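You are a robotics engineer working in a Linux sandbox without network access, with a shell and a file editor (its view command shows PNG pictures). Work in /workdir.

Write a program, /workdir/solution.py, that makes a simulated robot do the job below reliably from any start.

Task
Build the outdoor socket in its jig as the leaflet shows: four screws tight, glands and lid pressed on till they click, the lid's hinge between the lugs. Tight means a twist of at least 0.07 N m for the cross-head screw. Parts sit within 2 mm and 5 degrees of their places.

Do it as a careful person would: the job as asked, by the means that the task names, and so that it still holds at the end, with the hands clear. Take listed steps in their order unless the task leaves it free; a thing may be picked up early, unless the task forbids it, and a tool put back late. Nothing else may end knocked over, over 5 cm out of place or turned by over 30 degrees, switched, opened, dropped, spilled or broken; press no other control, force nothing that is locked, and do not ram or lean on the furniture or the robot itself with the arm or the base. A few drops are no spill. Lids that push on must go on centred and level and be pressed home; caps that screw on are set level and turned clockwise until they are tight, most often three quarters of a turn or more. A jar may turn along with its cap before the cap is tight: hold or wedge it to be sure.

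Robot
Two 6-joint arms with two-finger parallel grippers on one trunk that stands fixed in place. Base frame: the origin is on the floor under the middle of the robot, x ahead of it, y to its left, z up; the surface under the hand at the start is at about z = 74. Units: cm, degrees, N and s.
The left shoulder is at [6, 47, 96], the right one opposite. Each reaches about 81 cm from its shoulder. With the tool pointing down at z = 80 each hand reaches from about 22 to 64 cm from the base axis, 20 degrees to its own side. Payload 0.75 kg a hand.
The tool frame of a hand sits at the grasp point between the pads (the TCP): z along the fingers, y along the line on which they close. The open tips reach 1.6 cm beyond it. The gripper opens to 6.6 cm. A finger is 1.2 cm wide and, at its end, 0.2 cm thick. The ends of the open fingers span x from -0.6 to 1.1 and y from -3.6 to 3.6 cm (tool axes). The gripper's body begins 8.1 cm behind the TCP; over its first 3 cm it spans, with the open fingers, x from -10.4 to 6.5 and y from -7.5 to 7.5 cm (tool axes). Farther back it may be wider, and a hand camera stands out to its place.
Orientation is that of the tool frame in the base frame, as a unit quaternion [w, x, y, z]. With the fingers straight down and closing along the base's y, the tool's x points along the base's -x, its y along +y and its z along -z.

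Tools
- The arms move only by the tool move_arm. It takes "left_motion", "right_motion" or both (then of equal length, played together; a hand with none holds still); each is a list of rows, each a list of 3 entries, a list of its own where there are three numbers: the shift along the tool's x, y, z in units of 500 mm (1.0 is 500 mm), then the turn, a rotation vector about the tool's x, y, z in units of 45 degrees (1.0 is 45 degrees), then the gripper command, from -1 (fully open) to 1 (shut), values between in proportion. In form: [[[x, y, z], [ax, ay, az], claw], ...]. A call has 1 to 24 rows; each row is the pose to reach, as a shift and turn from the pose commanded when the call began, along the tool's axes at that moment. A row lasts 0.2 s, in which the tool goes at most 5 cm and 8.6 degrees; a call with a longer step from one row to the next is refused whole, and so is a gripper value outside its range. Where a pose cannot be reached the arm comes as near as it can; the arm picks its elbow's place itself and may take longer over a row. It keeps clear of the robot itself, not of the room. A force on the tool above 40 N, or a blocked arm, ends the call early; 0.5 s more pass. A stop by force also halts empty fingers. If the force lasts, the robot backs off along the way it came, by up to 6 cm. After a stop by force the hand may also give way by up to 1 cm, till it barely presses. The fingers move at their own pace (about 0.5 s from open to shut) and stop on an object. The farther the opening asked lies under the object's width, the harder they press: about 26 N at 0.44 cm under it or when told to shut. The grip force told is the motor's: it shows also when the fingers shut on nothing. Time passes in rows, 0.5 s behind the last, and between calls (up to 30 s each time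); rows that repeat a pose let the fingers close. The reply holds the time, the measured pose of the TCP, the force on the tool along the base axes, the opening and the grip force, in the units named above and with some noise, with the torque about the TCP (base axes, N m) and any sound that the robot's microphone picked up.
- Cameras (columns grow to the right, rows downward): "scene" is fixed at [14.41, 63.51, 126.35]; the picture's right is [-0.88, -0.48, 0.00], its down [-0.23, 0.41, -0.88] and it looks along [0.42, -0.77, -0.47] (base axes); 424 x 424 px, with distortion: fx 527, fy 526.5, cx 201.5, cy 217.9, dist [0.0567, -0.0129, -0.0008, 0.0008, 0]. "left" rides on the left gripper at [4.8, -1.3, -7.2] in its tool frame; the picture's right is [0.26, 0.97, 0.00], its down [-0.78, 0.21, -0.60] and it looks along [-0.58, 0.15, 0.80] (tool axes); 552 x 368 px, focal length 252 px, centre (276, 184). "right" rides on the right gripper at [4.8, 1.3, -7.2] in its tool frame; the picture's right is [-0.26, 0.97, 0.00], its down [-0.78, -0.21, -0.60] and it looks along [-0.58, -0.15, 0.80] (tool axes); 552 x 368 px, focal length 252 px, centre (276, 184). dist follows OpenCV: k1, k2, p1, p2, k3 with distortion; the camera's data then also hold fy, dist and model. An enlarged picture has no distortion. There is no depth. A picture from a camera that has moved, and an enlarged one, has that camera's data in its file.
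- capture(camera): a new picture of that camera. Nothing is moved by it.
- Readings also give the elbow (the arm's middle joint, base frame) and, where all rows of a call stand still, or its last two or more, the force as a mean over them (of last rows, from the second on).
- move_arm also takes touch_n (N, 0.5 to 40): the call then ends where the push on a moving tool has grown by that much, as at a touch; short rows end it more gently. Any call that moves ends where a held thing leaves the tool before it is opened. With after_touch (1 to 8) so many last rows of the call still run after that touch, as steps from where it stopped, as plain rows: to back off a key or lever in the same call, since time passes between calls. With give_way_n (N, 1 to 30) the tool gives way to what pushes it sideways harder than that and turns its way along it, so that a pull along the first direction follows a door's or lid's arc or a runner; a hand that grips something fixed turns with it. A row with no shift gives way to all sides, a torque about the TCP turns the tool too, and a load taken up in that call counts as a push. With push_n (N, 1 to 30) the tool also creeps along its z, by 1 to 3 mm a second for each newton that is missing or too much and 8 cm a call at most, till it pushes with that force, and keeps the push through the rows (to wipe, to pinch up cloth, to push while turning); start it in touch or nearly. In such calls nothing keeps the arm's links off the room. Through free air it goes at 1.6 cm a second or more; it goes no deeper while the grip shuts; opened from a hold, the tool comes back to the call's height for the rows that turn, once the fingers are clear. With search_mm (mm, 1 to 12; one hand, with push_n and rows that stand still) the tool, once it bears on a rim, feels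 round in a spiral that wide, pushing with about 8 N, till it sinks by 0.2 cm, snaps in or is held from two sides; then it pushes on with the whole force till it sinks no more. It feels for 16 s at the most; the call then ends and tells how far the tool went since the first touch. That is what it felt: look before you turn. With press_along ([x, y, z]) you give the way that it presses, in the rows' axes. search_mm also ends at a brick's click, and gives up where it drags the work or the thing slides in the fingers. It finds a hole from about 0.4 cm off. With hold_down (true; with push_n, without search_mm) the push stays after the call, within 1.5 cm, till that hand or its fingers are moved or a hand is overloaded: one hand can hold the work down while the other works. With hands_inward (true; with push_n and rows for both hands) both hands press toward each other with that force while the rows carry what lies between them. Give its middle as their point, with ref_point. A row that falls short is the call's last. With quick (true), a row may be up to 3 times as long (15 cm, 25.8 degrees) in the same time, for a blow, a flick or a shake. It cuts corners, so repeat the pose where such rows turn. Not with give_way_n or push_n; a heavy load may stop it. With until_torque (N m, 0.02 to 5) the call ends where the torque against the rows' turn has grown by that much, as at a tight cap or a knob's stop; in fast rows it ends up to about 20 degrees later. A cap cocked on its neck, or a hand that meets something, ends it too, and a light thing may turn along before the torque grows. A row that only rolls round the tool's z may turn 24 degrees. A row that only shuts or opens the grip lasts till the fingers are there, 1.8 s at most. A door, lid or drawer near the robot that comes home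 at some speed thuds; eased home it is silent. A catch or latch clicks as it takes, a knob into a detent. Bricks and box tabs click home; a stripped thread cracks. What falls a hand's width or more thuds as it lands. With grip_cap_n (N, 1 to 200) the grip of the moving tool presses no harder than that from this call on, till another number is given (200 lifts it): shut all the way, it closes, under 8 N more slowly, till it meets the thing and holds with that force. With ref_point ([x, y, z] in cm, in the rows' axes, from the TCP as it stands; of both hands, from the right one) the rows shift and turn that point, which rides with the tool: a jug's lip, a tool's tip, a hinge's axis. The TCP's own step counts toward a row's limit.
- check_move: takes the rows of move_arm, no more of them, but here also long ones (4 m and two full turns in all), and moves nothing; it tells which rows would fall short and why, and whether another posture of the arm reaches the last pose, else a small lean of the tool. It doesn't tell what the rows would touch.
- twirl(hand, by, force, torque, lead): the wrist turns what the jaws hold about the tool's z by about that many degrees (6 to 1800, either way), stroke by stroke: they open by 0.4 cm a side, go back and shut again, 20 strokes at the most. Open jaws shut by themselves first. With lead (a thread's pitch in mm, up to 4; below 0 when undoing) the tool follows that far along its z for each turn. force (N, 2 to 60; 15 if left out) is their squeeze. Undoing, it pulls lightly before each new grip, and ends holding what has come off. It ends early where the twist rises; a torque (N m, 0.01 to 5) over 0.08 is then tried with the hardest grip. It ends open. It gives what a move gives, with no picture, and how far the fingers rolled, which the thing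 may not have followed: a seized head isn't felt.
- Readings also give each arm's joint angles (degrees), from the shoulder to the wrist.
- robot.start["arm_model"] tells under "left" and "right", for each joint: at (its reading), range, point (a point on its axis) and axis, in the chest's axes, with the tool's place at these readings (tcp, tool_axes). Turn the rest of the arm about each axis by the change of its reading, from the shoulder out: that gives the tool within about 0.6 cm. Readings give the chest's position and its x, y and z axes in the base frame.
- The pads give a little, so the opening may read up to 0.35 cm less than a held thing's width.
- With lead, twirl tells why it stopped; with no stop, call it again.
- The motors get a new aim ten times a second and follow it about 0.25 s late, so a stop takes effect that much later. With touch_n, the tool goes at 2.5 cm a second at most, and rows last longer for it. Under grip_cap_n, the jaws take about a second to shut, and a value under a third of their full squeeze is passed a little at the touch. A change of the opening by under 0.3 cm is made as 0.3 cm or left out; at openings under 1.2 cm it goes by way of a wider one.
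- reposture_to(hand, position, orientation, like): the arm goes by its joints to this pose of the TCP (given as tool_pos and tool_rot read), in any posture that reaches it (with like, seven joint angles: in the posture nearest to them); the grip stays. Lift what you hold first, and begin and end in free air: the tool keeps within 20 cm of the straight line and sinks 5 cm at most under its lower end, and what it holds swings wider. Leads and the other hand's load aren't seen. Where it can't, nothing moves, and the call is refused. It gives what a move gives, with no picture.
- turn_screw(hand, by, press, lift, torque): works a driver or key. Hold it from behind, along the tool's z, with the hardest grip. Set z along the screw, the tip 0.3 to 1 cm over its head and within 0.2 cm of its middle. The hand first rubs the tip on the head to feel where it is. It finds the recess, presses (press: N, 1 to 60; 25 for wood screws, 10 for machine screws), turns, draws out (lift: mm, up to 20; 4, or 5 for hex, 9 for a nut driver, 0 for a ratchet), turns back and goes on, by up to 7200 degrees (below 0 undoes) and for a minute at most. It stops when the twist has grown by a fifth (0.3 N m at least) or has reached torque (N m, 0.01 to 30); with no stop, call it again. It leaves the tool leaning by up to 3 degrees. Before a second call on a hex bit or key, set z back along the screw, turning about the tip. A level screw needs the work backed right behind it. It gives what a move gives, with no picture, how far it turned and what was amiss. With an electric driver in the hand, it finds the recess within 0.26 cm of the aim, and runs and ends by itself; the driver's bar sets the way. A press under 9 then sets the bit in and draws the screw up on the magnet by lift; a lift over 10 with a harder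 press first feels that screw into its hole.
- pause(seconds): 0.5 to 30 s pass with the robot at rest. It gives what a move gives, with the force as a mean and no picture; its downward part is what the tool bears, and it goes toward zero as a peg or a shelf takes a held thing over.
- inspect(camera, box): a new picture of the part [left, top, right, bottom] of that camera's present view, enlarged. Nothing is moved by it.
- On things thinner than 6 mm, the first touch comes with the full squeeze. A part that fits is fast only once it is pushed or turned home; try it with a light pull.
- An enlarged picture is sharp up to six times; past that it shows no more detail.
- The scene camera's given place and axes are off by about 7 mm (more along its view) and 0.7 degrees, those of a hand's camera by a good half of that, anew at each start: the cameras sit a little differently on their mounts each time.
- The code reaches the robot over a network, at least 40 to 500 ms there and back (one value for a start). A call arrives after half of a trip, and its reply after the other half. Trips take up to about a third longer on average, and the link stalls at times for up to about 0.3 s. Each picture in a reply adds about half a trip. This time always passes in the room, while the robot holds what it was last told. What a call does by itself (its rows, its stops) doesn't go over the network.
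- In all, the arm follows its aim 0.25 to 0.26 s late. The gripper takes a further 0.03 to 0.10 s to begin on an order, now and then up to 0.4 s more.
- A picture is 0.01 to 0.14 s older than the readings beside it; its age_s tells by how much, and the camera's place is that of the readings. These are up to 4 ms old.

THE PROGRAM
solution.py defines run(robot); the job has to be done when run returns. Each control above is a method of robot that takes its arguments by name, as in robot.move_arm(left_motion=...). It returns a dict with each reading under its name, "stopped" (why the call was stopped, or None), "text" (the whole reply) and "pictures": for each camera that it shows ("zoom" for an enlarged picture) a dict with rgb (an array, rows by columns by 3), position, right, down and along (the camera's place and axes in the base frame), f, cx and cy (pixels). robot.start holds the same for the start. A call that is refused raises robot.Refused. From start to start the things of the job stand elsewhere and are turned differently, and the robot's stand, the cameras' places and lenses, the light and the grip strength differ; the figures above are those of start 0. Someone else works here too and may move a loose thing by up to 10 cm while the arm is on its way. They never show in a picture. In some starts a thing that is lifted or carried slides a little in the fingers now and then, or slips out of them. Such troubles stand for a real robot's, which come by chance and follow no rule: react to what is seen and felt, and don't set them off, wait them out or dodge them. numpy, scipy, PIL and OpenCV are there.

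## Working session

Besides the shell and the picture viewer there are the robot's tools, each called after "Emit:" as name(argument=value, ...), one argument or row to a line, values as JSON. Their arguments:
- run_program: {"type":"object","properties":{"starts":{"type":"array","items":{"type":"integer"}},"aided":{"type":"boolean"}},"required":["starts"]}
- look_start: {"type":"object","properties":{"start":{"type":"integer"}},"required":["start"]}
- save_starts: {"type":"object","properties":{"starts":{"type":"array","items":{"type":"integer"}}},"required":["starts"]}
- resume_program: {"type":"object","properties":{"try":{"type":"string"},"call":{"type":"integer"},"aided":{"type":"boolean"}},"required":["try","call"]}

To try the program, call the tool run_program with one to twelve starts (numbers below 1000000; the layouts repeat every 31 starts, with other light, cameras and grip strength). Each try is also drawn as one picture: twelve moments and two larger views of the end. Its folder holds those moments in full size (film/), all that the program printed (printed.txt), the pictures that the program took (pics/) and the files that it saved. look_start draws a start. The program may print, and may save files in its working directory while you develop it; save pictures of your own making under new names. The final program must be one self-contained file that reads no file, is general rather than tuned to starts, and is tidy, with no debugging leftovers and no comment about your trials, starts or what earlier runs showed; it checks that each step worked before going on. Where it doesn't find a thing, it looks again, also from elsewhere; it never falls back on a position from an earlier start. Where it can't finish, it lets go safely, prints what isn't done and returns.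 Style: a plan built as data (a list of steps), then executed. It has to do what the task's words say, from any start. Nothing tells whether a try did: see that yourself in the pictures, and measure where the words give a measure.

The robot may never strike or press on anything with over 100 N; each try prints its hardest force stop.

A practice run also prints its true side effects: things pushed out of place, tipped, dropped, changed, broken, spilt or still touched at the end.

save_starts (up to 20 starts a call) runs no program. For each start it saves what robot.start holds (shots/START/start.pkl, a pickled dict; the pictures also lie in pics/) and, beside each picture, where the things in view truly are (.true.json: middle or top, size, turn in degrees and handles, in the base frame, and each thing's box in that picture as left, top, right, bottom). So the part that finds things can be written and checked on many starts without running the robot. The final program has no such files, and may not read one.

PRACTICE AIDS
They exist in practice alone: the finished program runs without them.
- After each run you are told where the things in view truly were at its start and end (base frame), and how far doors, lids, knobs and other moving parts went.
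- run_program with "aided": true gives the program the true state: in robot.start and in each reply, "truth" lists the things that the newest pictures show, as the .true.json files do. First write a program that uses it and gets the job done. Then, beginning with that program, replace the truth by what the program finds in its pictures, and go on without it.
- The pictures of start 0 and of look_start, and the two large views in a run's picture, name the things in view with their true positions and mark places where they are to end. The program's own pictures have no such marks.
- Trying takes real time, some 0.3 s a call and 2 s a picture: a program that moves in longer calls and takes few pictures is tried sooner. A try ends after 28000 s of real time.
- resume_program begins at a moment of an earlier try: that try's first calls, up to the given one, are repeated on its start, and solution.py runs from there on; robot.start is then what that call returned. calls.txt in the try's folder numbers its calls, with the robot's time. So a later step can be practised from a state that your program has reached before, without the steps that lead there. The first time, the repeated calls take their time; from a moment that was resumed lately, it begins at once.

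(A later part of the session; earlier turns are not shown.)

```bash
cd /workdir && cat src/10_geom.py src/20_shape.py src/30_vision.py
```

```text
"""Builds the outdoor socket in its jig.

Lengths are in cm and angles in degrees.  Poses are 4x4 matrices.  Every part has a
frame that is parallel to the jig's once the part is in place: x toward the lugs,
y along the glands, z up.
"""
import contextlib
import copy
import functools
import itertools
import math

import cv2
import numpy as np
from scipy.spatial import ConvexHull, cKDTree
from scipy.spatial.transform import Rotation

inv = np.linalg.inv
norm = np.linalg.norm
X, Y, Z = np.eye(3)
TABLE = 74.0
BACK = 70.5          # the hands keep before this line, behind which the leaflet stands
TRUNK = (18.5, 83.5)  # how far the robot's own body comes forward, and up
CORNERS = [(-1, -1), (-1, 1), (1, 1), (1, -1)]


# ---------------------------------------------------------------- geometry

def rot(vector):
    """Rotation matrix of a rotation vector."""
    return cv2.Rodrigues(np.radians(np.asarray(vector, float)))[0]


def rotvec(R):
    return np.degrees(Rotation.from_matrix(R[:3, :3]).as_rotvec())


def pose(p=(0, 0, 0), R=None):
    T = np.eye(4)
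    T[:3, 3] = p
    if R is not None:
        T[:3, :3] = R[:3, :3]
    return T


def turned(vector):
    return pose(R=rot(vector))


def flat(x, y, z, yaw=0.0):
    return pose((x, y, z), rot(Z * yaw))


def apply(T, points):
    return np.asarray(points, float) @ T[:3, :3].T + T[:3, 3]


def unit(v):
    return v / np.maximum(norm(v, axis=-1, keepdims=True), 1e-12)


def wrap(angle, period=360.0):
    return (angle + period / 2) % period - period / 2


def yaw_of(T):
    return np.degrees(np.arctan2(T[1, 0] - T[0, 1], T[0, 0] + T[1, 1]))


def angle_between(a, b):
    return np.degrees(np.arctan2(norm(np.cross(a, b)), a @ b))


def swing(a, b):
    """The smallest rotation that takes direction a to direction b."""
    return rot(unit(np.cross(a, b)) * angle_between(a, b))


def levelled(T, z=None):
    return flat(T[0, 3], T[1, 3], T[2, 3] if z is None else z, yaw_of(T))


def twist(d):
    """Pose of a six-vector: shift, then rotation vector."""
    return pose(d[:3], rot(d[3:]))


def untwist(T):
    return np.r_[T[:3, 3], rotvec(T)]


def between(A, B, t):
    return A @ twist(untwist(inv(A) @ B) * t)


def pointing(yaw, lean):
    """Tool axes with the fingers down, leaning by `lean` toward the heading `yaw`."""
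    return rot(Z * yaw) @ rot(-Y * lean) @ np.diag([-1.0, 1.0, -1.0])


# ---------------------------------------------------------------- shapes

# Where two materials meet, the one that comes first here tells the edge's look:
# weights of log red, green and blue that give a higher sum on its side.
LOOKS = {
    'blue': (-0.7, 0.0, 0.7), 'red': (0.7, -0.7, 0.0), 'yellow': (0.3, 0.3, -0.6),
    'hole': (0.0, -0.3, -0.7), 'black': (-0.6, -0.4, 0.0), 'white': (-0.5, 0.0, 1.2),
    'bright': (0.0, 0.3, 0.7), 'slate': (-0.9, -0.2, 0.2), 'steel': (-0.7, 0.0, 1.1),
    'brown': (1.0, -3.0, 1.8), 'wood': (0.0, 0.0, 0.0), 'plain': (0.0, 0.0, 0.0),
}
MATERIAL = {name: i for i, name in enumerate(LOOKS)}
LOOK = np.array(list(LOOKS.values()), np.float32)


def ring(radius, n=32, at=(0, 0), phase=0.0):
    a = np.radians(phase + np.arange(n) * 360 / n)
    return np.c_[np.cos(a), np.sin(a)] * radius + at


def rounded(hx, hy, r=0.0, at=(0, 0), n=5):
    """Outline of a rectangle with round corners, anticlockwise."""
    out = []
    for k, (sx, sy) in enumerate([(1, 1), (-1, 1), (-1, -1), (1, -1)]):
        a = np.radians(90 * k + np.linspace(0, 90, n if r else 1))
        out.append(np.c_[sx * (hx - r) + r * np.cos(a), sy * (hy - r) + r * np.sin(a)])
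    return np.vstack(out) + at


def at_height(outline, z):
    return np.c_[outline, np.full(len(outline), z)]


def prism(outline, z0, z1):
    return np.vstack([at_height(outline, z0), at_height(outline, z1)])


def lathe(profile, n=32, at=(0, 0)):
    return np.vstack([at_height(ring(r, n, at), z) for r, z in profile])


def bevelled(hx, hy, z0, z1, r, at=(0, 0)):
    """A block with all of its edges rounded."""
    out = []
    for a in np.radians([0, 30, 60, 85]):
        cut, rise = r * (1 - np.cos(a)), r * (1 - np.sin(a))
        out.append(prism(rounded(hx - cut, hy - cut, r - cut, at, 4), z0 + rise, z1 - rise))
    return np.vstack(out)


class Solid:
    """A convex piece of a shape.  `show`: 0 only hides, 1 gives its outline, 2 creases too."""

    def __init__(self, points, material, show=2):
        hull = ConvexHull(points)
        self.points = hull.points[hull.vertices]
        self.material, self.show = MATERIAL[material], show
        eq = hull.equations
        self.planes = eq[np.unique(eq.round(5), axis=0, return_index=True)[1]]
        face, k = np.nonzero(hull.neighbors > np.arange(len(eq))[:, None])
        other = hull.neighbors[face, k]
        bend = np.sum(eq[face, :3] * eq[other, :3], 1)
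        keep = bend < 0.99999
        face, k, other = face[keep], k[keep], other[keep]
        self.a = hull.points[hull.simplices[face, (k + 1) % 3]]
        self.b = hull.points[hull.simplices[face, (k + 2) % 3]]
        self.faces = eq[face], eq[other]
        self.sharp = bend[keep] < 0.6

    def moved(self, T):
        return Solid(apply(T, self.points), list(LOOKS)[self.material], self.show)

    def edges(self, eye):
        """Ends of the edges that may show, a direction across each, and its being a crease."""
        one, two = (f[:, :3] @ eye + f[:, 3] > 0 for f in self.faces)
        crease = one & two & self.sharp & (self.show > 1)
        keep = ((one != two) | crease) & (self.show > 0)
        out = np.where(crease[:, None], self.faces[0][:, :3] - self.faces[1][:, :3],
                       self.faces[0][:, :3] + self.faces[1][:, :3])
        return self.a[keep], self.b[keep], out[keep], crease[keep]


class Mark:
    """A closed outline on a face.  With a depth it is a hole that one sees through."""

    def __init__(self, outline, z, material, frame=None, depth=0.0, inside=True):
        frame = np.eye(4) if frame is None else frame
        self.a = apply(frame, at_height(outline, z))
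        self.b = np.roll(self.a, -1, 0)
        self.up = frame[:3, 2]
        self.out = unit(np.cross(self.b - self.a, self.up))
        self.material, self.depth, self.inside = MATERIAL[material], depth, inside

    def moved(self, T):
        mark, R = copy.copy(self), T[:3, :3].T
        mark.a, mark.b, mark.up, mark.out = apply(T, self.a), apply(T, self.b), self.up @ R, self.out @ R
        return mark

    def edges(self, eye):
        """Ends of the edges, the direction away from the material, and how far each is sunk."""
        sight = unit(eye - self.a)
        rise = sight @ self.up
        far_wall = (np.sum(sight * self.out, 1) < 0) * self.depth
        keep = rise > 0.3
        if self.depth:
            centre = self.a.mean(0)
            shift = (sight / np.maximum(rise, 0.1)[:, None] - self.up) * self.depth
            moved = self.a + np.where(far_wall[:, None] > 0, shift, -shift)
            keep &= norm(moved - centre, axis=1) < norm(self.a - centre, axis=1)
        out = self.out if self.inside else -self.out
        return self.a[keep], self.b[keep], out[keep], far_wall[keep]


class Shape:
    """Convex solids and marks in one frame."""

    def __init__(self, solids, marks=()):
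        self.solids, self.marks = list(solids), list(marks)
        self.points = np.vstack([s.points for s in self.solids])
        self.low, self.high = self.points.min(0), self.points.max(0)
        self.centre = (self.low + self.high) / 2
        self.planes = np.vstack([s.planes for s in self.solids]).astype(np.float32)
        self.first = np.cumsum([0] + [len(s.planes) for s in self.solids])[:-1]
        self.materials = np.array([s.material for s in self.solids])
        for s in self.solids:
            for one, two in (s.faces, s.faces[::-1]):
                s.sharp &= self.distance((s.a + s.b) / 2 + 0.03 * one[:, :3] - 0.02 * two[:, :3]) > 0

    def cast(self, eye, rays):
        """For each ray eye + t * ray: the first t at which it hits, and the material there."""
        height = self.planes[:, :3] @ eye.astype(np.float32) + self.planes[:, 3]
        rate = self.planes[:, :3] @ rays.T.astype(np.float32)
        rate[rate == 0] = 1e-9
        t = -height[:, None] / rate
        enter = np.maximum.reduceat(np.where(rate < 0, t, -np.inf), self.first)
        leave = np.minimum.reduceat(np.where(rate > 0, t, np.inf), self.first)
        enter[(enter >= leave) | (enter < 0)] = np.inf
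        return enter.min(0), self.materials[enter.argmin(0)]

    def distance(self, points):
        """How far outside the points are (a lower bound near corners; below 0 inside)."""
        height = self.planes[:, :3] @ points.T.astype(np.float32) + self.planes[:, 3:]
        return np.maximum.reduceat(height, self.first).min(0)


# ---------------------------------------------------------------- vision

class Picture:
    """One picture, with the camera's pose as the robot reads it."""

    def __init__(self, data):
        self.rgb = data['rgb']
        self.f, self.centre = float(data['f']), np.array([data['cx'], data['cy']], float) - 0.5
        axes = np.c_[data['right'], data['down'], data['along']]
        self.T = pose(data['position'], Rotation.from_matrix(axes).as_matrix())
        self.size = np.array(self.rgb.shape[1::-1])
        self.smooth = cv2.GaussianBlur(self.rgb.astype(np.float32), (0, 0), 0.8)

    def pixels(self, points):
        """Pixels of points that are given in the camera's frame."""
        return points[..., :2] / np.maximum(points[..., 2:], 0.1) * self.f + self.centre

    def rays(self, pixels):
        d = (np.asarray(pixels, float) - self.centre) / self.f
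        return np.concatenate([d, np.ones_like(d[..., :1])], -1)

    def holds(self, pixels, margin=3):
        return np.all((pixels >= margin) & (pixels < self.size - 1 - margin), -1)

    def off_bench(self, pixels):
        """Which pixels show the room behind the bench, or its wood at so flat an angle that it glares."""
        d = unit(self.rays(pixels)) @ self.T[:3, :3].T
        far = self.T[0, 3] + d[:, 0] * (self.T[2, 3] - TABLE) / np.maximum(-d[:, 2], 0.01)
        return (d[:, 2] > -0.25) | (far > BACK)

    def colours(self, pixels):
        pixels = pixels.astype(np.float32)
        return cv2.remap(self.smooth, pixels[..., 0], pixels[..., 1], cv2.INTER_LINEAR,
                         borderMode=cv2.BORDER_REPLICATE)


def cast(scene, rays):
    """Depth, material and number of the shape that each ray of the camera meets."""
    depth = np.full(len(rays), np.inf)
    material = np.full(len(rays), MATERIAL['wood'])
    owner = np.full(len(rays), -1)
    for i, (shape, T) in enumerate(scene):
        back = inv(T)
        d, m = shape.cast(back[:3, 3], rays @ back[:3, :3].T)
        near = d < depth
        depth[near], material[near], owner[near] = d[near], m[near], i
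    return depth, material, owner


def along_edges(pic, T, a, b, spacing):
    """Evenly spaced points on the segments a-b, and the segment that each lies on."""
    length = norm(pic.pixels(apply(T, a)) - pic.pixels(apply(T, b)), axis=1)
    length = np.minimum(length, 1500) * (np.minimum(apply(T, a)[:, 2], apply(T, b)[:, 2]) > 1)
    ends = np.cumsum(length)
    s = np.arange(spacing / 2, ends[-1] if len(ends) else 0, spacing)
    i = np.searchsorted(ends, s)
    return b[i] + (a[i] - b[i]) * ((ends[i] - s) / length[i])[:, None], i


class Outline:
    """The edges that a shape at pose T (camera frame) shows among other shapes."""

    def __init__(self, pic, shape, T, others=(), spacing=4.0):
        eye = inv(T)[:3, 3]
        rows = [np.zeros((0, 14))]
        for piece in shape.solids + shape.marks:
            a, b, out, extra = piece.edges(eye)
            if len(a):
                sunk = extra[:, None] * piece.up if isinstance(piece, Mark) else np.zeros_like(a)
                kind = np.full(len(a), 2) if isinstance(piece, Mark) else extra
                rows.append(np.c_[a, b, out, sunk, kind, np.full(len(a), piece.material)])
        rows = np.vstack(rows)
        top, i = along_edges(pic, T, rows[:, 0:3], rows[:, 3:6], spacing)
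        seen = pic.holds(pic.pixels(apply(T, top)))
        top, rows = top[seen], rows[i[seen]]
        self.P, self.D = top - rows[:, 9:12], unit(rows[:, 3:6] - rows[:, 0:3])
        kind, material = rows[:, 12].astype(int), rows[:, 13].astype(int)
        u, n = self.project(pic, T)
        outward = pic.pixels(apply(T, self.P + 0.01 * rows[:, 6:9])) - u
        self.D[np.sum(outward * n, 1) < 0] *= -1
        n = self.project(pic, T)[1]
        C = apply(T, top)
        u, z, count = pic.pixels(C), C[:, 2], len(C)
        scene = [(shape, T)] + list(others)
        depth, met, owner = cast(scene, pic.rays(np.vstack([u - 1.2 * n, u + 1.2 * n])))
        d_in, d_out, m_in, m_out = depth[:count], depth[count:], met[:count], met[count:]
        slack = 0.03 + 5 * z / pic.f
        grazed = (owner[:count] == 0) & (kind == 0) & (m_in == material)
        free = np.minimum(d_in + 3 * grazed, d_out) > z - slack
        own = (d_in < z + 6 * slack) & (owner[:count] == 0)
        m_in = np.where(kind == 2, material, m_in)
        differs = (m_in != m_out) | (kind == 2)
        mine = (m_in <= m_out) | (kind == 2)
        known = differs & ~(np.isinf(d_out) & pic.off_bench(u) & (kind != 2))
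        self.look = np.where(mine[:, None], LOOK[m_in], -LOOK[m_out]) * known[:, None]
        keep = free & ((kind == 2) | own & (differs | (kind == 1) | (d_out > z + 0.25 + slack)))
        dark = (MATERIAL['black'], MATERIAL['slate'])
        keep &= ~(np.isin(m_in, dark) & np.isin(m_out, dark) & (kind != 2))
        keep &= ~((kind == 1) & (m_in != material))
        if others:
            wide = cast(others, pic.rays(np.vstack([u - 5 * n, u + 5 * n])))[0].reshape(2, -1)
            keep &= wide.min(0) > z - 0.6
        self.P, self.D, self.look = self.P[keep], self.D[keep], self.look[keep]
        self.signed = self.look.any(1)

    def project(self, pic, T):
        """Pixels of the points, and the edges' outward normals there."""
        u = pic.pixels(apply(T, self.P))
        t = unit(pic.pixels(apply(T, self.P + 0.01 * self.D)) - u)
        return u, np.c_[t[:, 1], -t[:, 0]]

    def slopes(self, pic, T, pivot):
        """How far each point moves along its normal per cm and per degree about the pivot."""
        u, n = self.project(pic, T)
        C = apply(T, self.P)
        g = np.c_[n, -np.sum(n * C[:, :2], 1) / C[:, 2]] * (pic.f / C[:, 2:])
        g = g @ T[:3, :3]
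        return np.c_[g, np.radians(np.cross(self.P - pivot, g))]

    def search(self, pic, T, reach):
        """Edges of the picture across each point: their offsets and how well they suit."""
        u, n = self.project(pic, T)
        s = np.arange(-reach - 3, reach + 4)
        t = np.c_[-n[:, 1], n[:, 0]]
        line = u[:, None] + s[:, None] * n[:, None]
        c = sum(pic.colours(line + k * t[:, None]) for k in (-1.5, 0, 1.5)) / 3
        step = np.log(c[:, :-4] + 10) - np.log(c[:, 4:] + 10)
        slope = c[:, 1:-3] - c[:, 3:-1]
        plain = np.where(self.signed[:, None], 0.25, 0.6) * norm(step, axis=2) / 1.7
        suits = np.einsum('nsk,nk->ns', step, self.look)
        suits = np.where(self.signed[:, None], np.maximum(suits, plain * 0.6), plain)
        g = norm(slope, axis=2)
        left, mid, right = g[:, :-2], g[:, 1:-1], g[:, 2:]
        peak = (mid >= left) & (mid > right)
        offset = s[3:-3] + np.where(peak, 0.5 * (left - right) / np.minimum(left - 2 * mid + right, -1e-6), 0)
        suits = suits[:, 1:-1] ** 2
        return u, n, offset, peak * suits / (suits + 0.15 ** 2) * pic.holds(line[:, 3:-3], 1)


class Fit:
    """A pose in the camera's frame, with the share of the outline that the picture bears out."""

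    def __init__(self, T, score=0.0, count=0, info=None, evidence=-np.inf):
        self.T, self.score, self.count, self.shown, self.evidence = T, score, count, 1.0, evidence
        self.info = np.zeros((6, 6)) if info is None else info


def spread(across, up, tilt, yaw):
    """Prior weights for a pose that is known to so many cm and degrees in its own axes."""
    return np.diag(1 / np.array([across, across, up, tilt, tilt, yaw], float) ** 2)


def refine(pic, shape, T, others=(), prior=None, mean=None, widths=(5, 2.5, 1.2, 0.8), spacing=4.0):
    """Moves a pose till the shape's outline lies on the picture's edges."""
    prior = spread(1, 1, 5, 8) if prior is None else prior
    mean = T if mean is None else mean
    fit = Fit(T)
    blur = np.hypot(0.4, 0.008 * pic.f / max(apply(T, shape.centre)[2], 3))
    for width in widths:
        outline = Outline(pic, shape, T, others, spacing)
        if len(outline.P) < 8:
            return Fit(T)
        trust = 60 / (60 + len(outline.P) * spacing / 4) / (blur + 0.3 * width) ** 2
        for _ in range(2):
            _, _, offset, weight = outline.search(pic, T, int(2.5 * width + 2))
            J = outline.slopes(pic, T, np.zeros(3))
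            away, d = untwist(inv(mean) @ T), np.zeros(6)
            for _ in range(6):
                near = weight * np.exp(-0.5 * ((offset - (J @ d)[:, None]) / width) ** 2)
                total = near.sum(1)
                w = trust * total / (total + 0.25)
                aim = np.sum(near * offset, 1) / np.maximum(total, 1e-9)
                info = (J.T * w) @ J
                d = np.linalg.solve(info + prior, (J.T * w) @ aim - prior @ away)
            T = T @ twist(d)
        share, borne = np.where(outline.signed, 1.0, 0.3), np.minimum(near.max(1) * 1.3, 1)
        fit = Fit(T, float(borne @ share / share.sum()), len(J), info, np.sum(borne - 0.35))
    return fit


def sweep(pic, shape, guesses, reach, others=(), grain=2.0, keep=1):
    """Slides each guessed pose across the picture, shrunk by `grain`, by up to `reach` pixels.

    Gives the best ones, each as it looks there and as it was turned in the guess.
    """
    small = cv2.resize(pic.smooth, None, fx=1 / grain, fy=1 / grain, interpolation=cv2.INTER_AREA)
    small = cv2.GaussianBlur(np.log(small + 10), (0, 0), 0.8)
    gx, gy = (cv2.Sobel(small, cv2.CV_32F, *d) / 3 for d in ((1, 0), (0, 1)))
    k = int(np.ceil(reach / grain))
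    maps, found = {}, []

    def response(look, sector):
        if (look, sector) not in maps:
            a = sector * np.pi / 8
            g = -(gx * np.cos(a) + gy * np.sin(a)), gx * np.sin(a) - gy * np.cos(a)
            across, along = (v @ np.float32(look) if any(look) else norm(v, axis=2) * 0.35 for v in g)
            v = np.maximum(across - 0.8 * np.abs(along), 0) ** 2
            maps[look, sector] = np.pad(v / (v + 0.12 ** 2), k + 1)
        return maps[look, sector]

    for T in guesses:
        outline = Outline(pic, shape, T, others, 3.0 * grain)
        if len(outline.P) < 8:
            continue
        u, n = outline.project(pic, T)
        u = np.clip((u + 0.5) / grain, 0, np.array(small.shape[1::-1]) - 1).astype(int) + 1
        sectors = np.round(np.arctan2(n[:, 1], n[:, 0]) * 8 / np.pi).astype(int) % 16
        share = np.where(outline.signed, 1.0, 0.3)
        total = np.zeros((2 * k + 1, 2 * k + 1), np.float32)
        for (i, j), look, sector, w in zip(u, outline.look.tolist(), sectors, share):
            total += w * response(tuple(look), sector)[j:j + 2 * k + 1, i:i + 2 * k + 1]
        j, i = np.unravel_index(total.argmax(), total.shape)
        centre = apply(T, shape.centre)
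        ray = pic.rays(pic.pixels(centre) + np.array([i - k, j - k]) * grain)
        slid = pose(R=swing(centre, ray)) @ T
        found.append((total[j, i] / (share.sum() + 5), slid, pose(slid[:3, 3], T)))
    return [f[1:] for f in sorted(found, key=lambda f: -f[0])[:keep]]
```

```bash
cd /workdir && cat src/40_parts.py src/50_arm.py
```

```text
# ---------------------------------------------------------------- the things

HOLE = 2.29          # the screw holes lie this far off both axes
BOX_HEIGHT = 5.0
FLANGE = 5.6         # height of the insert's flange over the plate
GLAND_HEIGHT = 1.92  # of the gland holes' middle in the box
BORE_DEPTH = 6.4     # how deep the driver's bit stands in the tool block
PLATE = 75.4         # height of the jig's plate
GLAND_PLACES = [(2.05, y, 0) for y in (-3.5, 3.72)]                  # on the stand
SCREW_PLACES = [(-2.19, y, 0.9) for y in (5.5, 1.9, -1.7, -5.3)]


def make_jig():
    inner, outer, leg, top = 3.075, 3.83, 1.905, 5.61
    solids = [Solid(bevelled(6.16, 6.16, TABLE - PLATE - 0.1, 0, 0.15), 'slate', 1)]
    section = [(inner, 0), (outer, 0), (outer, top), (inner + 0.24, top), (inner, top - 0.52)]
    for sx, sy in CORNERS:
        bolt = lathe([(0.465, 0), (0.38, 0.09), (0.14, 0.15)], 16, (sx * 5.14, sy * 5.14))
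        wall = np.array([(a, b, z) for a, z in section for b in (leg, a)])
        solids += [Solid(bolt, 'bright', 1), Solid(wall * (sx, sy, 1), 'steel'),
                   Solid(wall[:, [1, 0, 2]] * (sx, sy, 1), 'steel')]
    return Shape(solids)


def make_box():
    inner, outline = 2.705, rounded(3, 3, 0.55)
    solids, marks, mouth = [Solid(prism(outline, 0, 0.3), 'white', 1)], [], []
    wall = np.vstack([outline[outline[:, 0] >= np.abs(outline[:, 1]) - 1e-6], [(inner, inner), (inner, -inner)]])
    arc = ring(0.44, 16, (HOLE, HOLE))[12:7:-1]
    boss = np.vstack([[(inner, HOLE - 0.44)], arc, [(HOLE - 0.44, inner)]])
    for k in range(4):
        F = turned(Z * 90 * k)
        solids.append(Solid(apply(F, prism(wall, 0, BOX_HEIGHT)), 'white', 1))
        solids.append(Solid(apply(F, prism(np.vstack([boss, [(inner, inner)]]), 0, BOX_HEIGHT)), 'white', 0))
        marks.append(Mark(ring(0.2, 16, (HOLE, HOLE)), BOX_HEIGHT, 'hole', F))
        mouth.append(boss @ F[:2, :2].T)
    marks += [Mark(np.vstack(mouth), BOX_HEIGHT, 'hole'), Mark(rounded(1.78, 0.88), 0.56, 'plain')]
    for side in (-1, 1):
        F = pose(Z * GLAND_HEIGHT, rot(X * 90 * side))
        marks += [Mark(ring(0.97, 24), 3, 'plain', F), Mark(ring(0.97, 24), -inner, 'plain', F)]
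    return Shape(solids, marks)


def make_strip():
    marks = [Mark(ring(0.25, 16, (1.11 * i, 0.41 * j)), 1.4, 'hole') for i in (-1, 0, 1) for j in (-1, 1)]
    marks += [Mark(ring(0.22, 16, (1.11 * i, 0)), 0.8, 'hole', pose(Z * 0.56, rot(X * 90 * j)))
              for i in (-1, 0, 1) for j in (-1, 1)]
    return Shape([Solid(bevelled(1.7, 0.8, 0, 1.4, 0.12), 'white', 1)], marks)


def make_gasket():
    holes = [ring(2.6, 48)] + [ring(0.287, 16, (HOLE * sx, HOLE * sy)) for sx, sy in CORNERS]
    return Shape([Solid(prism(rounded(3, 3, 0.59), 0, 0.2), 'black', 1)],
                 [Mark(h, 0.2, 'black', depth=0.2, inside=False) for h in holes])


def make_insert():
    """Its origin lies on the underside of the flange."""
    solids = [Solid(prism(rounded(3, 3, 0.6), 0, 0.4), 'blue'), Solid(lathe([(2.31, 0.4), (2.31, 1.11)], 48), 'blue'),
              Solid(lathe([(2.0, -2.9), (2.0, 0)], 12), 'black', 0)]
    solids += [Solid(bevelled(0.4, 0.16, 0.3, 1.5, 0.1, (2.8, 1.2 * s)), 'blue', 1) for s in (-1, 1)]
    return Shape(solids, [Mark(ring(0.24, 16, (HOLE * sx, HOLE * sy)), 0.4, 'blue', inside=False) for sx, sy in CORNERS])


def make_lid():
    return Shape([Solid(lathe([(2.65, 0), (2.65, 0.8), (2.605, 0.905), (2.5, 0.95)], 48), 'blue', 1),
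                  Solid(bevelled(0.42, 0.91, 0.37, 1.15, 0.12, (2.72, 0)), 'blue', 1),
                  Solid(bevelled(0.6, 0.87, 0.3, 0.74, 0.05, (-2.58, 0)), 'blue', 1)])


def make_gland():
    """Its origin lies on its shoulder; the thread points down."""
    flange = np.vstack([ring(1.185, 6, phase=a) for a in (-9, 9)])
    return Shape([Solid(lathe([(1.15, 0.37), (1.15, 0.87), (0.99, 1.145), (0.745, 1.345), (0.41, 1.39)]), 'white', 1),
                  Solid(prism(flange, 0, 0.37), 'white', 1), Solid(lathe([(0.96, -0.88), (0.96, 0)], 24), 'white', 1)],
                 [Mark(ring(0.36, 20), 1.39, 'plain'), Mark(ring(0.295, 20), 1.33, 'plain', depth=2.2)])


def make_screw():
    """Its origin lies on top of its head, whose side is a mirror and gives no outline."""
    return Shape([Solid(lathe([(0.46, -0.37), (0.46, -0.12), (0.366, 0)], 24), 'plain', 0),
                  Solid(lathe([(0.2, -1.98), (0.253, -1.93), (0.253, -0.37)], 24), 'bright', 1)],
                 [Mark(ring(0.366), 0, 'bright'), Mark(ring(0.285), 0, 'bright', inside=False)])


def make_driver():
    """Its origin is the tip of its bit."""
    solids = [Solid(bevelled(2.1, 2.06, 11.41, 22, 0.57), 'blue', 1),
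              Solid(lathe([(0.7, 8.6), (1.49, 9.68), (1.49, 11.4)], 24), 'black', 1),
              Solid(bevelled(1.57, 0.394, 10.11, 11.0, 0.1, (-1.57, 0)), 'red', 1),
              Solid(lathe([(0.08, 0), (0.29, 0.72), (0.29, 2.1)], 24), 'black', 1),
              Solid(lathe([(0.34, 2.1), (0.34, 8.6)], 24), 'black', 1)]
    return Shape(solids, [Mark(rounded(1.5, 3.09), 2.1, 'black', pose(Z * 15.9, rot(X * 90 * s))) for s in (-1, 1)])


def make_block():
    """The tool block with the hand driver in it, about the hole for the electric one."""
    handle = lathe([(1.0, 2.9), (1.48, 8.7), (1.5, 11.3), (1.1, 12.6)], 24, (0, -8.15))
    return Shape([Solid(prism(rounded(3.5, 9.5, 0, (0, -4.2)), -7, 0), 'wood', 0), Solid(handle, 'yellow', 1)],
                 [Mark(ring(0.55, 24), 0, 'hole')])


@functools.lru_cache(maxsize=8)
def make_fingers(opening):
    """The fingers in the tool's frame.  Only their straight front part gives an outline."""
    solids = []
    for s in (-1, 1):
        def section(back):
            return [(x, s * (opening / 2 + y), 1.6 - back) for x in (-0.11 - 0.36 * back, 0.86 + 0.205 * back)
                    for y in (0.1 * back, 0.23 + 0.432 * back)]
        root = [(x, s * (opening / 2 + y), z) for x, z in ((-2.7, -4.3), (2.9, -3.7), (2.9, -4.8), (2.1, -6.8), (-2.1, -6.8))
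                for y in (0.6, 2.7)]
        solids += [Solid(section(0) + section(3.6), 'black', 1), Solid(section(3.5) + root, 'black', 0)]
    return Shape(solids)


JIG, BOX, STRIP, GASKET, INSERT, LID = make_jig(), make_box(), make_strip(), make_gasket(), make_insert(), make_lid()
GLAND, SCREW, DRIVER, BLOCK = make_gland(), make_screw(), make_driver(), make_block()
BORE = Shape([Solid(prism(ring(0.55), -0.1, 0), 'wood', 0)], BLOCK.marks)
STAND = Shape([Solid(prism(rounded(4.5, 8.5), -1.3, 0), 'brown', 1)])
REST = Shape([Solid(prism(rounded(4, 2), -1.3, -1.0), 'wood', 0)] +
             [Solid(prism(rounded(0.4, 1.9, 0, (x, 0)), -1.0, 0), 'wood', 0) for x in (-2.7, 2.7)])

# ---------------------------------------------------------------- the arms

class Trouble(Exception):
    """A step did not go as it should."""


class Slipped(Trouble):
    """What the hand held has left it."""


OPEN = 6.6
TIP = np.array([0.375, 0, 1.6])          # between the fingers' ends, in the tool's frame
TOOL_AXES = np.array([[0.0, 0, 1], [0, 1, 0], [-1, 0, 0]])
# Joints: heading, upper arm's pitch, elbow's bend, forearm's roll, wrist's pitch, wrist's roll.
JOINT_LOW = np.array([-170, -175, 12, -175, -100, -175.0])
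JOINT_HIGH = np.array([170, -9.5, 140, 175, 121, 175.0])
EASY = np.array([0, -60, 60, 0, 60, 0.0])
FRICTION = np.array([0.35, 0.72, 0.5, 0.15, 0.2, 0.25])      # half of each joint's dead band
SAG = np.array([0, 0.65, -0.25, 0, 0.35, 0])                 # where each rests, from its aim
STIFFNESS = np.array([125.0, 440, 390, 100, 200, 60])        # N cm per degree


def about(axis, angle):
    c, s = math.cos(math.radians(angle)), math.sin(math.radians(angle))
    return np.array([[[1, 0, 0], [0, c, -s], [0, s, c]], [[c, 0, s], [0, 1, 0], [-s, 0, c]],
                     [[c, -s, 0], [s, c, 0], [0, 0, 1]]][axis])


class Arm:
    """One arm, steered by its joints so that their friction and softness can be made up for.

    The hand truly lies a little off the pose that the motors read: `shift` and `tilt` hold the
    difference, as last seen through its camera.
    """

    def __init__(self, robot, side):
        self.robot, self.side = robot, side
        self.sign = 1 if side == 'right' else -1
        model = robot.start['arm_model'][side]
        points = np.array(model['point'])
        self.shoulder = points[1] + robot.start['chest position']
        self.upper, self.fore = norm(points[3] - points[1]), norm(points[5] - points[3])
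        self.hand = norm(model['tcp'] - points[5])
        self.shift, self.tilt = np.zeros(3), np.eye(3)
        self.held = self.grip = self.grasped = None
        self.heard = ''
        self.read(robot.start)
        self.lens = Picture(robot.start['pictures'][side])
        self.camera = inv(self.reading) @ self.lens.T
        self.aim, self.claw = self.q.copy(), -1.0
        self.sag, self.way = SAG.copy(), np.zeros(6)
        self.sighted = self.q + 100

    # ---- kinematics

    def read(self, reply):
        w, x, y, z = reply[self.side + '_tool_rot']
        self.reading = pose(reply[self.side + '_tool_pos'], Rotation.from_quat([x, y, z, w]).as_matrix())
        wrist = np.array(reply[self.side + '_joint angles'][4:]) * (self.sign, 1, self.sign)
        self.q = min(self.postures(self.reading), key=lambda q: np.abs(wrap(q[3:] - wrist)).sum())
        self.width = reply[self.side + '_grip_width']
        self.force = np.array(reply.get(self.side + '_mean force', reply[self.side + '_wrist_force']))

    def true(self, reading):
        return pose(reading[:3, 3] + self.shift, self.tilt @ reading[:3, :3])

    @property
    def T(self):
        return self.true(self.reading)

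    def links(self, q):
        """The tool's pose as it would be read, and a point on each joint's axis with the axis."""
        base = about(2, q[0])
        elbow = self.shoulder + base @ about(1, q[1])[:, 0] * self.upper
        fore = base @ about(1, q[1] + q[2])
        wrist = elbow + fore[:, 0] * self.fore
        rolled = fore @ about(0, q[3])
        hand = rolled @ about(1, q[4]) @ about(0, q[5])
        points = np.array([self.shoulder, self.shoulder, elbow, wrist, wrist, wrist])
        axes = np.array([Z, base[:, 1], base[:, 1], fore[:, 0], rolled[:, 1], hand[:, 0]])
        return pose(wrist + hand[:, 0] * self.hand, hand @ TOOL_AXES), points, axes

    def tool(self, q):
        return self.true(self.links(q)[0])

    def postures(self, reading):
        """The two sets of joint angles that give a reading, whether the joints allow them or not."""
        x, y, z = reading[:3, 3] - reading[:3, 2] * self.hand - self.shoulder
        c = (x * x + y * y + z * z - self.upper ** 2 - self.fore ** 2) / (2 * self.upper * self.fore)
        bend = math.acos(min(max(c, -1), 1))
        pitch = -math.atan2(z, math.hypot(x, y)) - math.atan2(
            self.fore * math.sin(bend), self.upper + self.fore * math.cos(bend))
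        arm = [math.degrees(a) for a in (math.atan2(y, x), pitch, bend)]
        W = (about(2, arm[0]) @ about(1, arm[1] + arm[2])).T @ reading[:3, :3] @ TOOL_AXES.T
        a, b, c = np.degrees([math.atan2(W[1, 0], -W[2, 0]), math.acos(min(max(W[0, 0], -1), 1)),
                              math.atan2(W[0, 1], W[0, 2])])
        return np.array([arm + [a, b, c], arm + [wrap(a + 180), -b, wrap(c + 180)]])

    def solve(self, T, near=EASY, spare=0.0):
        """Joint angles for a tool pose, the wrist as near to `near` as may be; None if there are none."""
        both = self.postures(pose(T[:3, 3] - self.shift, self.tilt.T @ T[:3, :3]))
        spare = spare * np.array([1, 1, 2, 2, 1, 2])
        both = both[np.all((both > JOINT_LOW + spare) & (both < JOINT_HIGH - spare), 1)]
        return min(both, key=lambda q: np.abs(q - near)[3:] @ (1, 1, 0.3), default=None)

    def line(self, T, step=1.0, q=None):
        """Joint angles along the straight way to a pose."""
        path = [self.q if q is None else q]
        start = self.tool(path[0])
        d = untwist(inv(start) @ T)
        count = int(np.ceil(max(norm(d[:3]) / step, norm(d[3:]) / (3 * step), 1e-3)))
        for k in range(1, count + 1):
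            path.append(self.solve(start @ twist(d * k / count), path[-1]))
            if path[-1] is None or np.abs(path[-1] - path[-2]).max() > 40:
                raise Trouble('the %s arm cannot go straight to where it should' % self.side)
        return path[1:]

    def give(self, q, force, point):
        """How far the joints yield to a force that the tool exerts at a point of its frame."""
        T, points, axes = self.links(q)
        return np.sum(axes * np.cross(apply(T, point) - points, force), 1) / STIFFNESS

    @staticmethod
    def apart(a, b):
        return np.abs(a - b) @ (1, 1, 0.6, 0.3, 0.3, 0.2)

    def doubt(self):
        """By how many cm and degrees the hand's pose may be off, from how it has moved since it was corrected."""
        moved = self.apart(self.q, self.sighted)
        return min(0.05 + 0.015 * moved, 1.0), min(0.3 + 0.03 * moved, 3.0)

    def off(self, T, point=TIP):
        """From where a point of the tool would be at pose T to where it is."""
        return apply(self.T, point) - apply(T, point)

    # ---- moves

    def rows(self, aims):
        start = inv(self.links(self.aim)[0])
        steps = [untwist(start @ self.links(q)[0]) for q in aims]
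        for last, d in zip(steps, steps[1:]):
            d[3:] = min(d[3:], d[3:] - 360 * unit(d[3:]), key=lambda turn: norm(turn - last[3:]))
        return {self.side + '_motion': [[(d[:3] / 50).tolist(), (d[3:] / 45).tolist(), float(self.claw)]
                                        for d in steps]}

    def allowed(self, aims):
        """Whether the robot lets the arm through these joint angles."""
        return 'short' not in self.robot.check_move(**self.rows(aims))['text']

    def send(self, aims, rest=1, **options):
        """Has the motors run through these joint angles.  Tells why they stopped early, if so."""
        path = [self.aim]
        for q in aims:
            for pieces in itertools.count(1):
                piece = [path[-1] + (q - path[-1]) * k / pieces for k in range(pieces + 1)]
                tools = [self.links(p)[0] for p in piece]
                steps = np.array([untwist(inv(a) @ b) for a, b in zip(tools, tools[1:])])
                if norm(steps[:, :3], axis=1).max() < 4.5 and norm(steps[:, 3:], axis=1).max() < 8:
                    break
            path += piece[1:]
        path = path[1:] + path[-1:] * rest
        for part in np.array_split(path, (len(path) + 23) // 24):
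            reply = self.robot.move_arm(**self.rows(part), **options)
            self.read(reply)
            self.aim = part[-1].copy()
            self.heard += reply['text']
            if reply['stopped']:
                self.aim = self.q.copy()
            if self.held and self.width < max(self.grasped - 0.6, self.grasped / 2):
                lost, self.held = self.held, None
                lost.T = None
                raise Slipped('the %s slipped out of the fingers' % lost.name)
            if reply['stopped']:
                return reply['stopped']
            if 'out of reach' in reply['text']:
                self.reset()
                raise Trouble('the %s arm fell short of a pose' % self.side)
        return None

    def reset(self):
        """Makes the pose that is commanded the one that is read."""
        x, y, z, w = Rotation.from_matrix(self.reading[:3, :3]).as_quat()
        self.aim = self.q.copy()
        with contextlib.suppress(self.robot.Refused):
            self.read(self.robot.reposture_to(hand=self.side, position=self.reading[:3, 3].tolist(),
                                              orientation=[w, x, y, z]))

    def follow(self, path, learn=0.6, rest=1, **options):
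        """Runs the joints along a path, each aimed ahead by its friction and its sag."""
        start, last, aims = self.q, self.q, []
        way = np.where(np.abs(path[-1] - start) > 0.05, np.sign(path[-1] - start), 0)
        for k, q in enumerate(path):
            moving = np.abs(q - last) > 0.25
            way = np.where(moving, np.sign(q - last), way)
            last = np.where(moving, q, last)
            aims += [p + way * FRICTION - self.sag for p in ([start, q] if k == 0 else [q])]
        stopped = self.send(aims, rest, **options)
        if not stopped:
            moved = np.abs(np.array(path) - start).max(0) > 0.3
            self.sag += learn * np.clip(self.q - path[-1], -1.5, 1.5) * moved
        self.way = way
        return stopped

    def go(self, T, step=1.0, **options):
        return self.follow(self.line(T, step), **options)

    def settle(self, T, way=-Z, point=TIP, within=0.08, depth=0.2, tries=6):
        """Comes to rest at T with every joint last turned as it will turn when going on along `way`.

        Tells whether a point of the tool got to `within` of its place across that way, and to `depth` along it.
        """
        q = self.line(T)[-1]
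        back = self.line(pose(-way * 0.7) @ T, q=q)[-1] - q
        back = np.where(back < 0, -1, 1) * np.maximum(np.abs(back), 0.4)
        for attempt in range(tries):
            lead = self.line(self.tool(q + back))
            stopped = self.follow(lead + [q + back * k for k in (1, 0.65, 0.35, 0.15, 0)], learn=max(0.8 / (1 + attempt / 2), 0.3), rest=2)
            if stopped:
                raise Trouble('the %s arm was stopped: %s' % (self.side, stopped))
            if self.near(T, way, point, within, depth):
                return True
        return False

    def near(self, T, way, point, within, depth):
        off = self.off(T, point)
        return norm(np.cross(off, way)) < within and abs(off @ way) < depth

    def feel(self, T, way, beyond, point=TIP, force=3.0, step=0.2):
        """Goes on along `way` to T and `beyond`, in steps, till it meets that force.  Gives how far short of T it is."""
        short, free = -self.off(T, point) @ way, self.force
        for left in np.arange(short - step, -beyond - step, -step):
            q = self.line(pose(-way * left) @ T)[-1]
            self.way = np.where(np.abs(q - self.q) > 0.5, np.sign(q - self.q), self.way)
            stopped = self.send([q + self.way * FRICTION - self.sag], rest=2)
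            short = -self.off(T, point) @ way
            print('   feel left %.2f short %.2f' % (left, short), self.off(T, point).round(2), (self.force - free).round(1))  # DEV
            if stopped or (free - self.force) @ way > force or short - left > 0.6 + force / 12:
                break
        return short

    def push(self, forces, point=TIP, T=None, rest=3):
        """Exerts these forces in turn at a point of the tool, which stays at T or where it is."""
        q = self.q if T is None else self.line(T)[-1]
        loads = [self.give(q, force, point) for force in forces]
        return self.send([q - self.sag + d + np.clip(2 * d, -0.7 * FRICTION, 0.7 * FRICTION) for d in loads], rest)

    def jaws(self, opening, squeeze=200):
        """Sets the opening; 0 shuts the fingers with at most that force."""
        self.claw = float(np.clip(1 - 2 * opening / OPEN, -1, 1))
        for _ in range(4):
            before = self.width
            self.send([self.aim], rest=4, grip_cap_n=squeeze)
            if abs(self.width - opening) < 0.15 or abs(self.width - before) < 0.05:
                break
```

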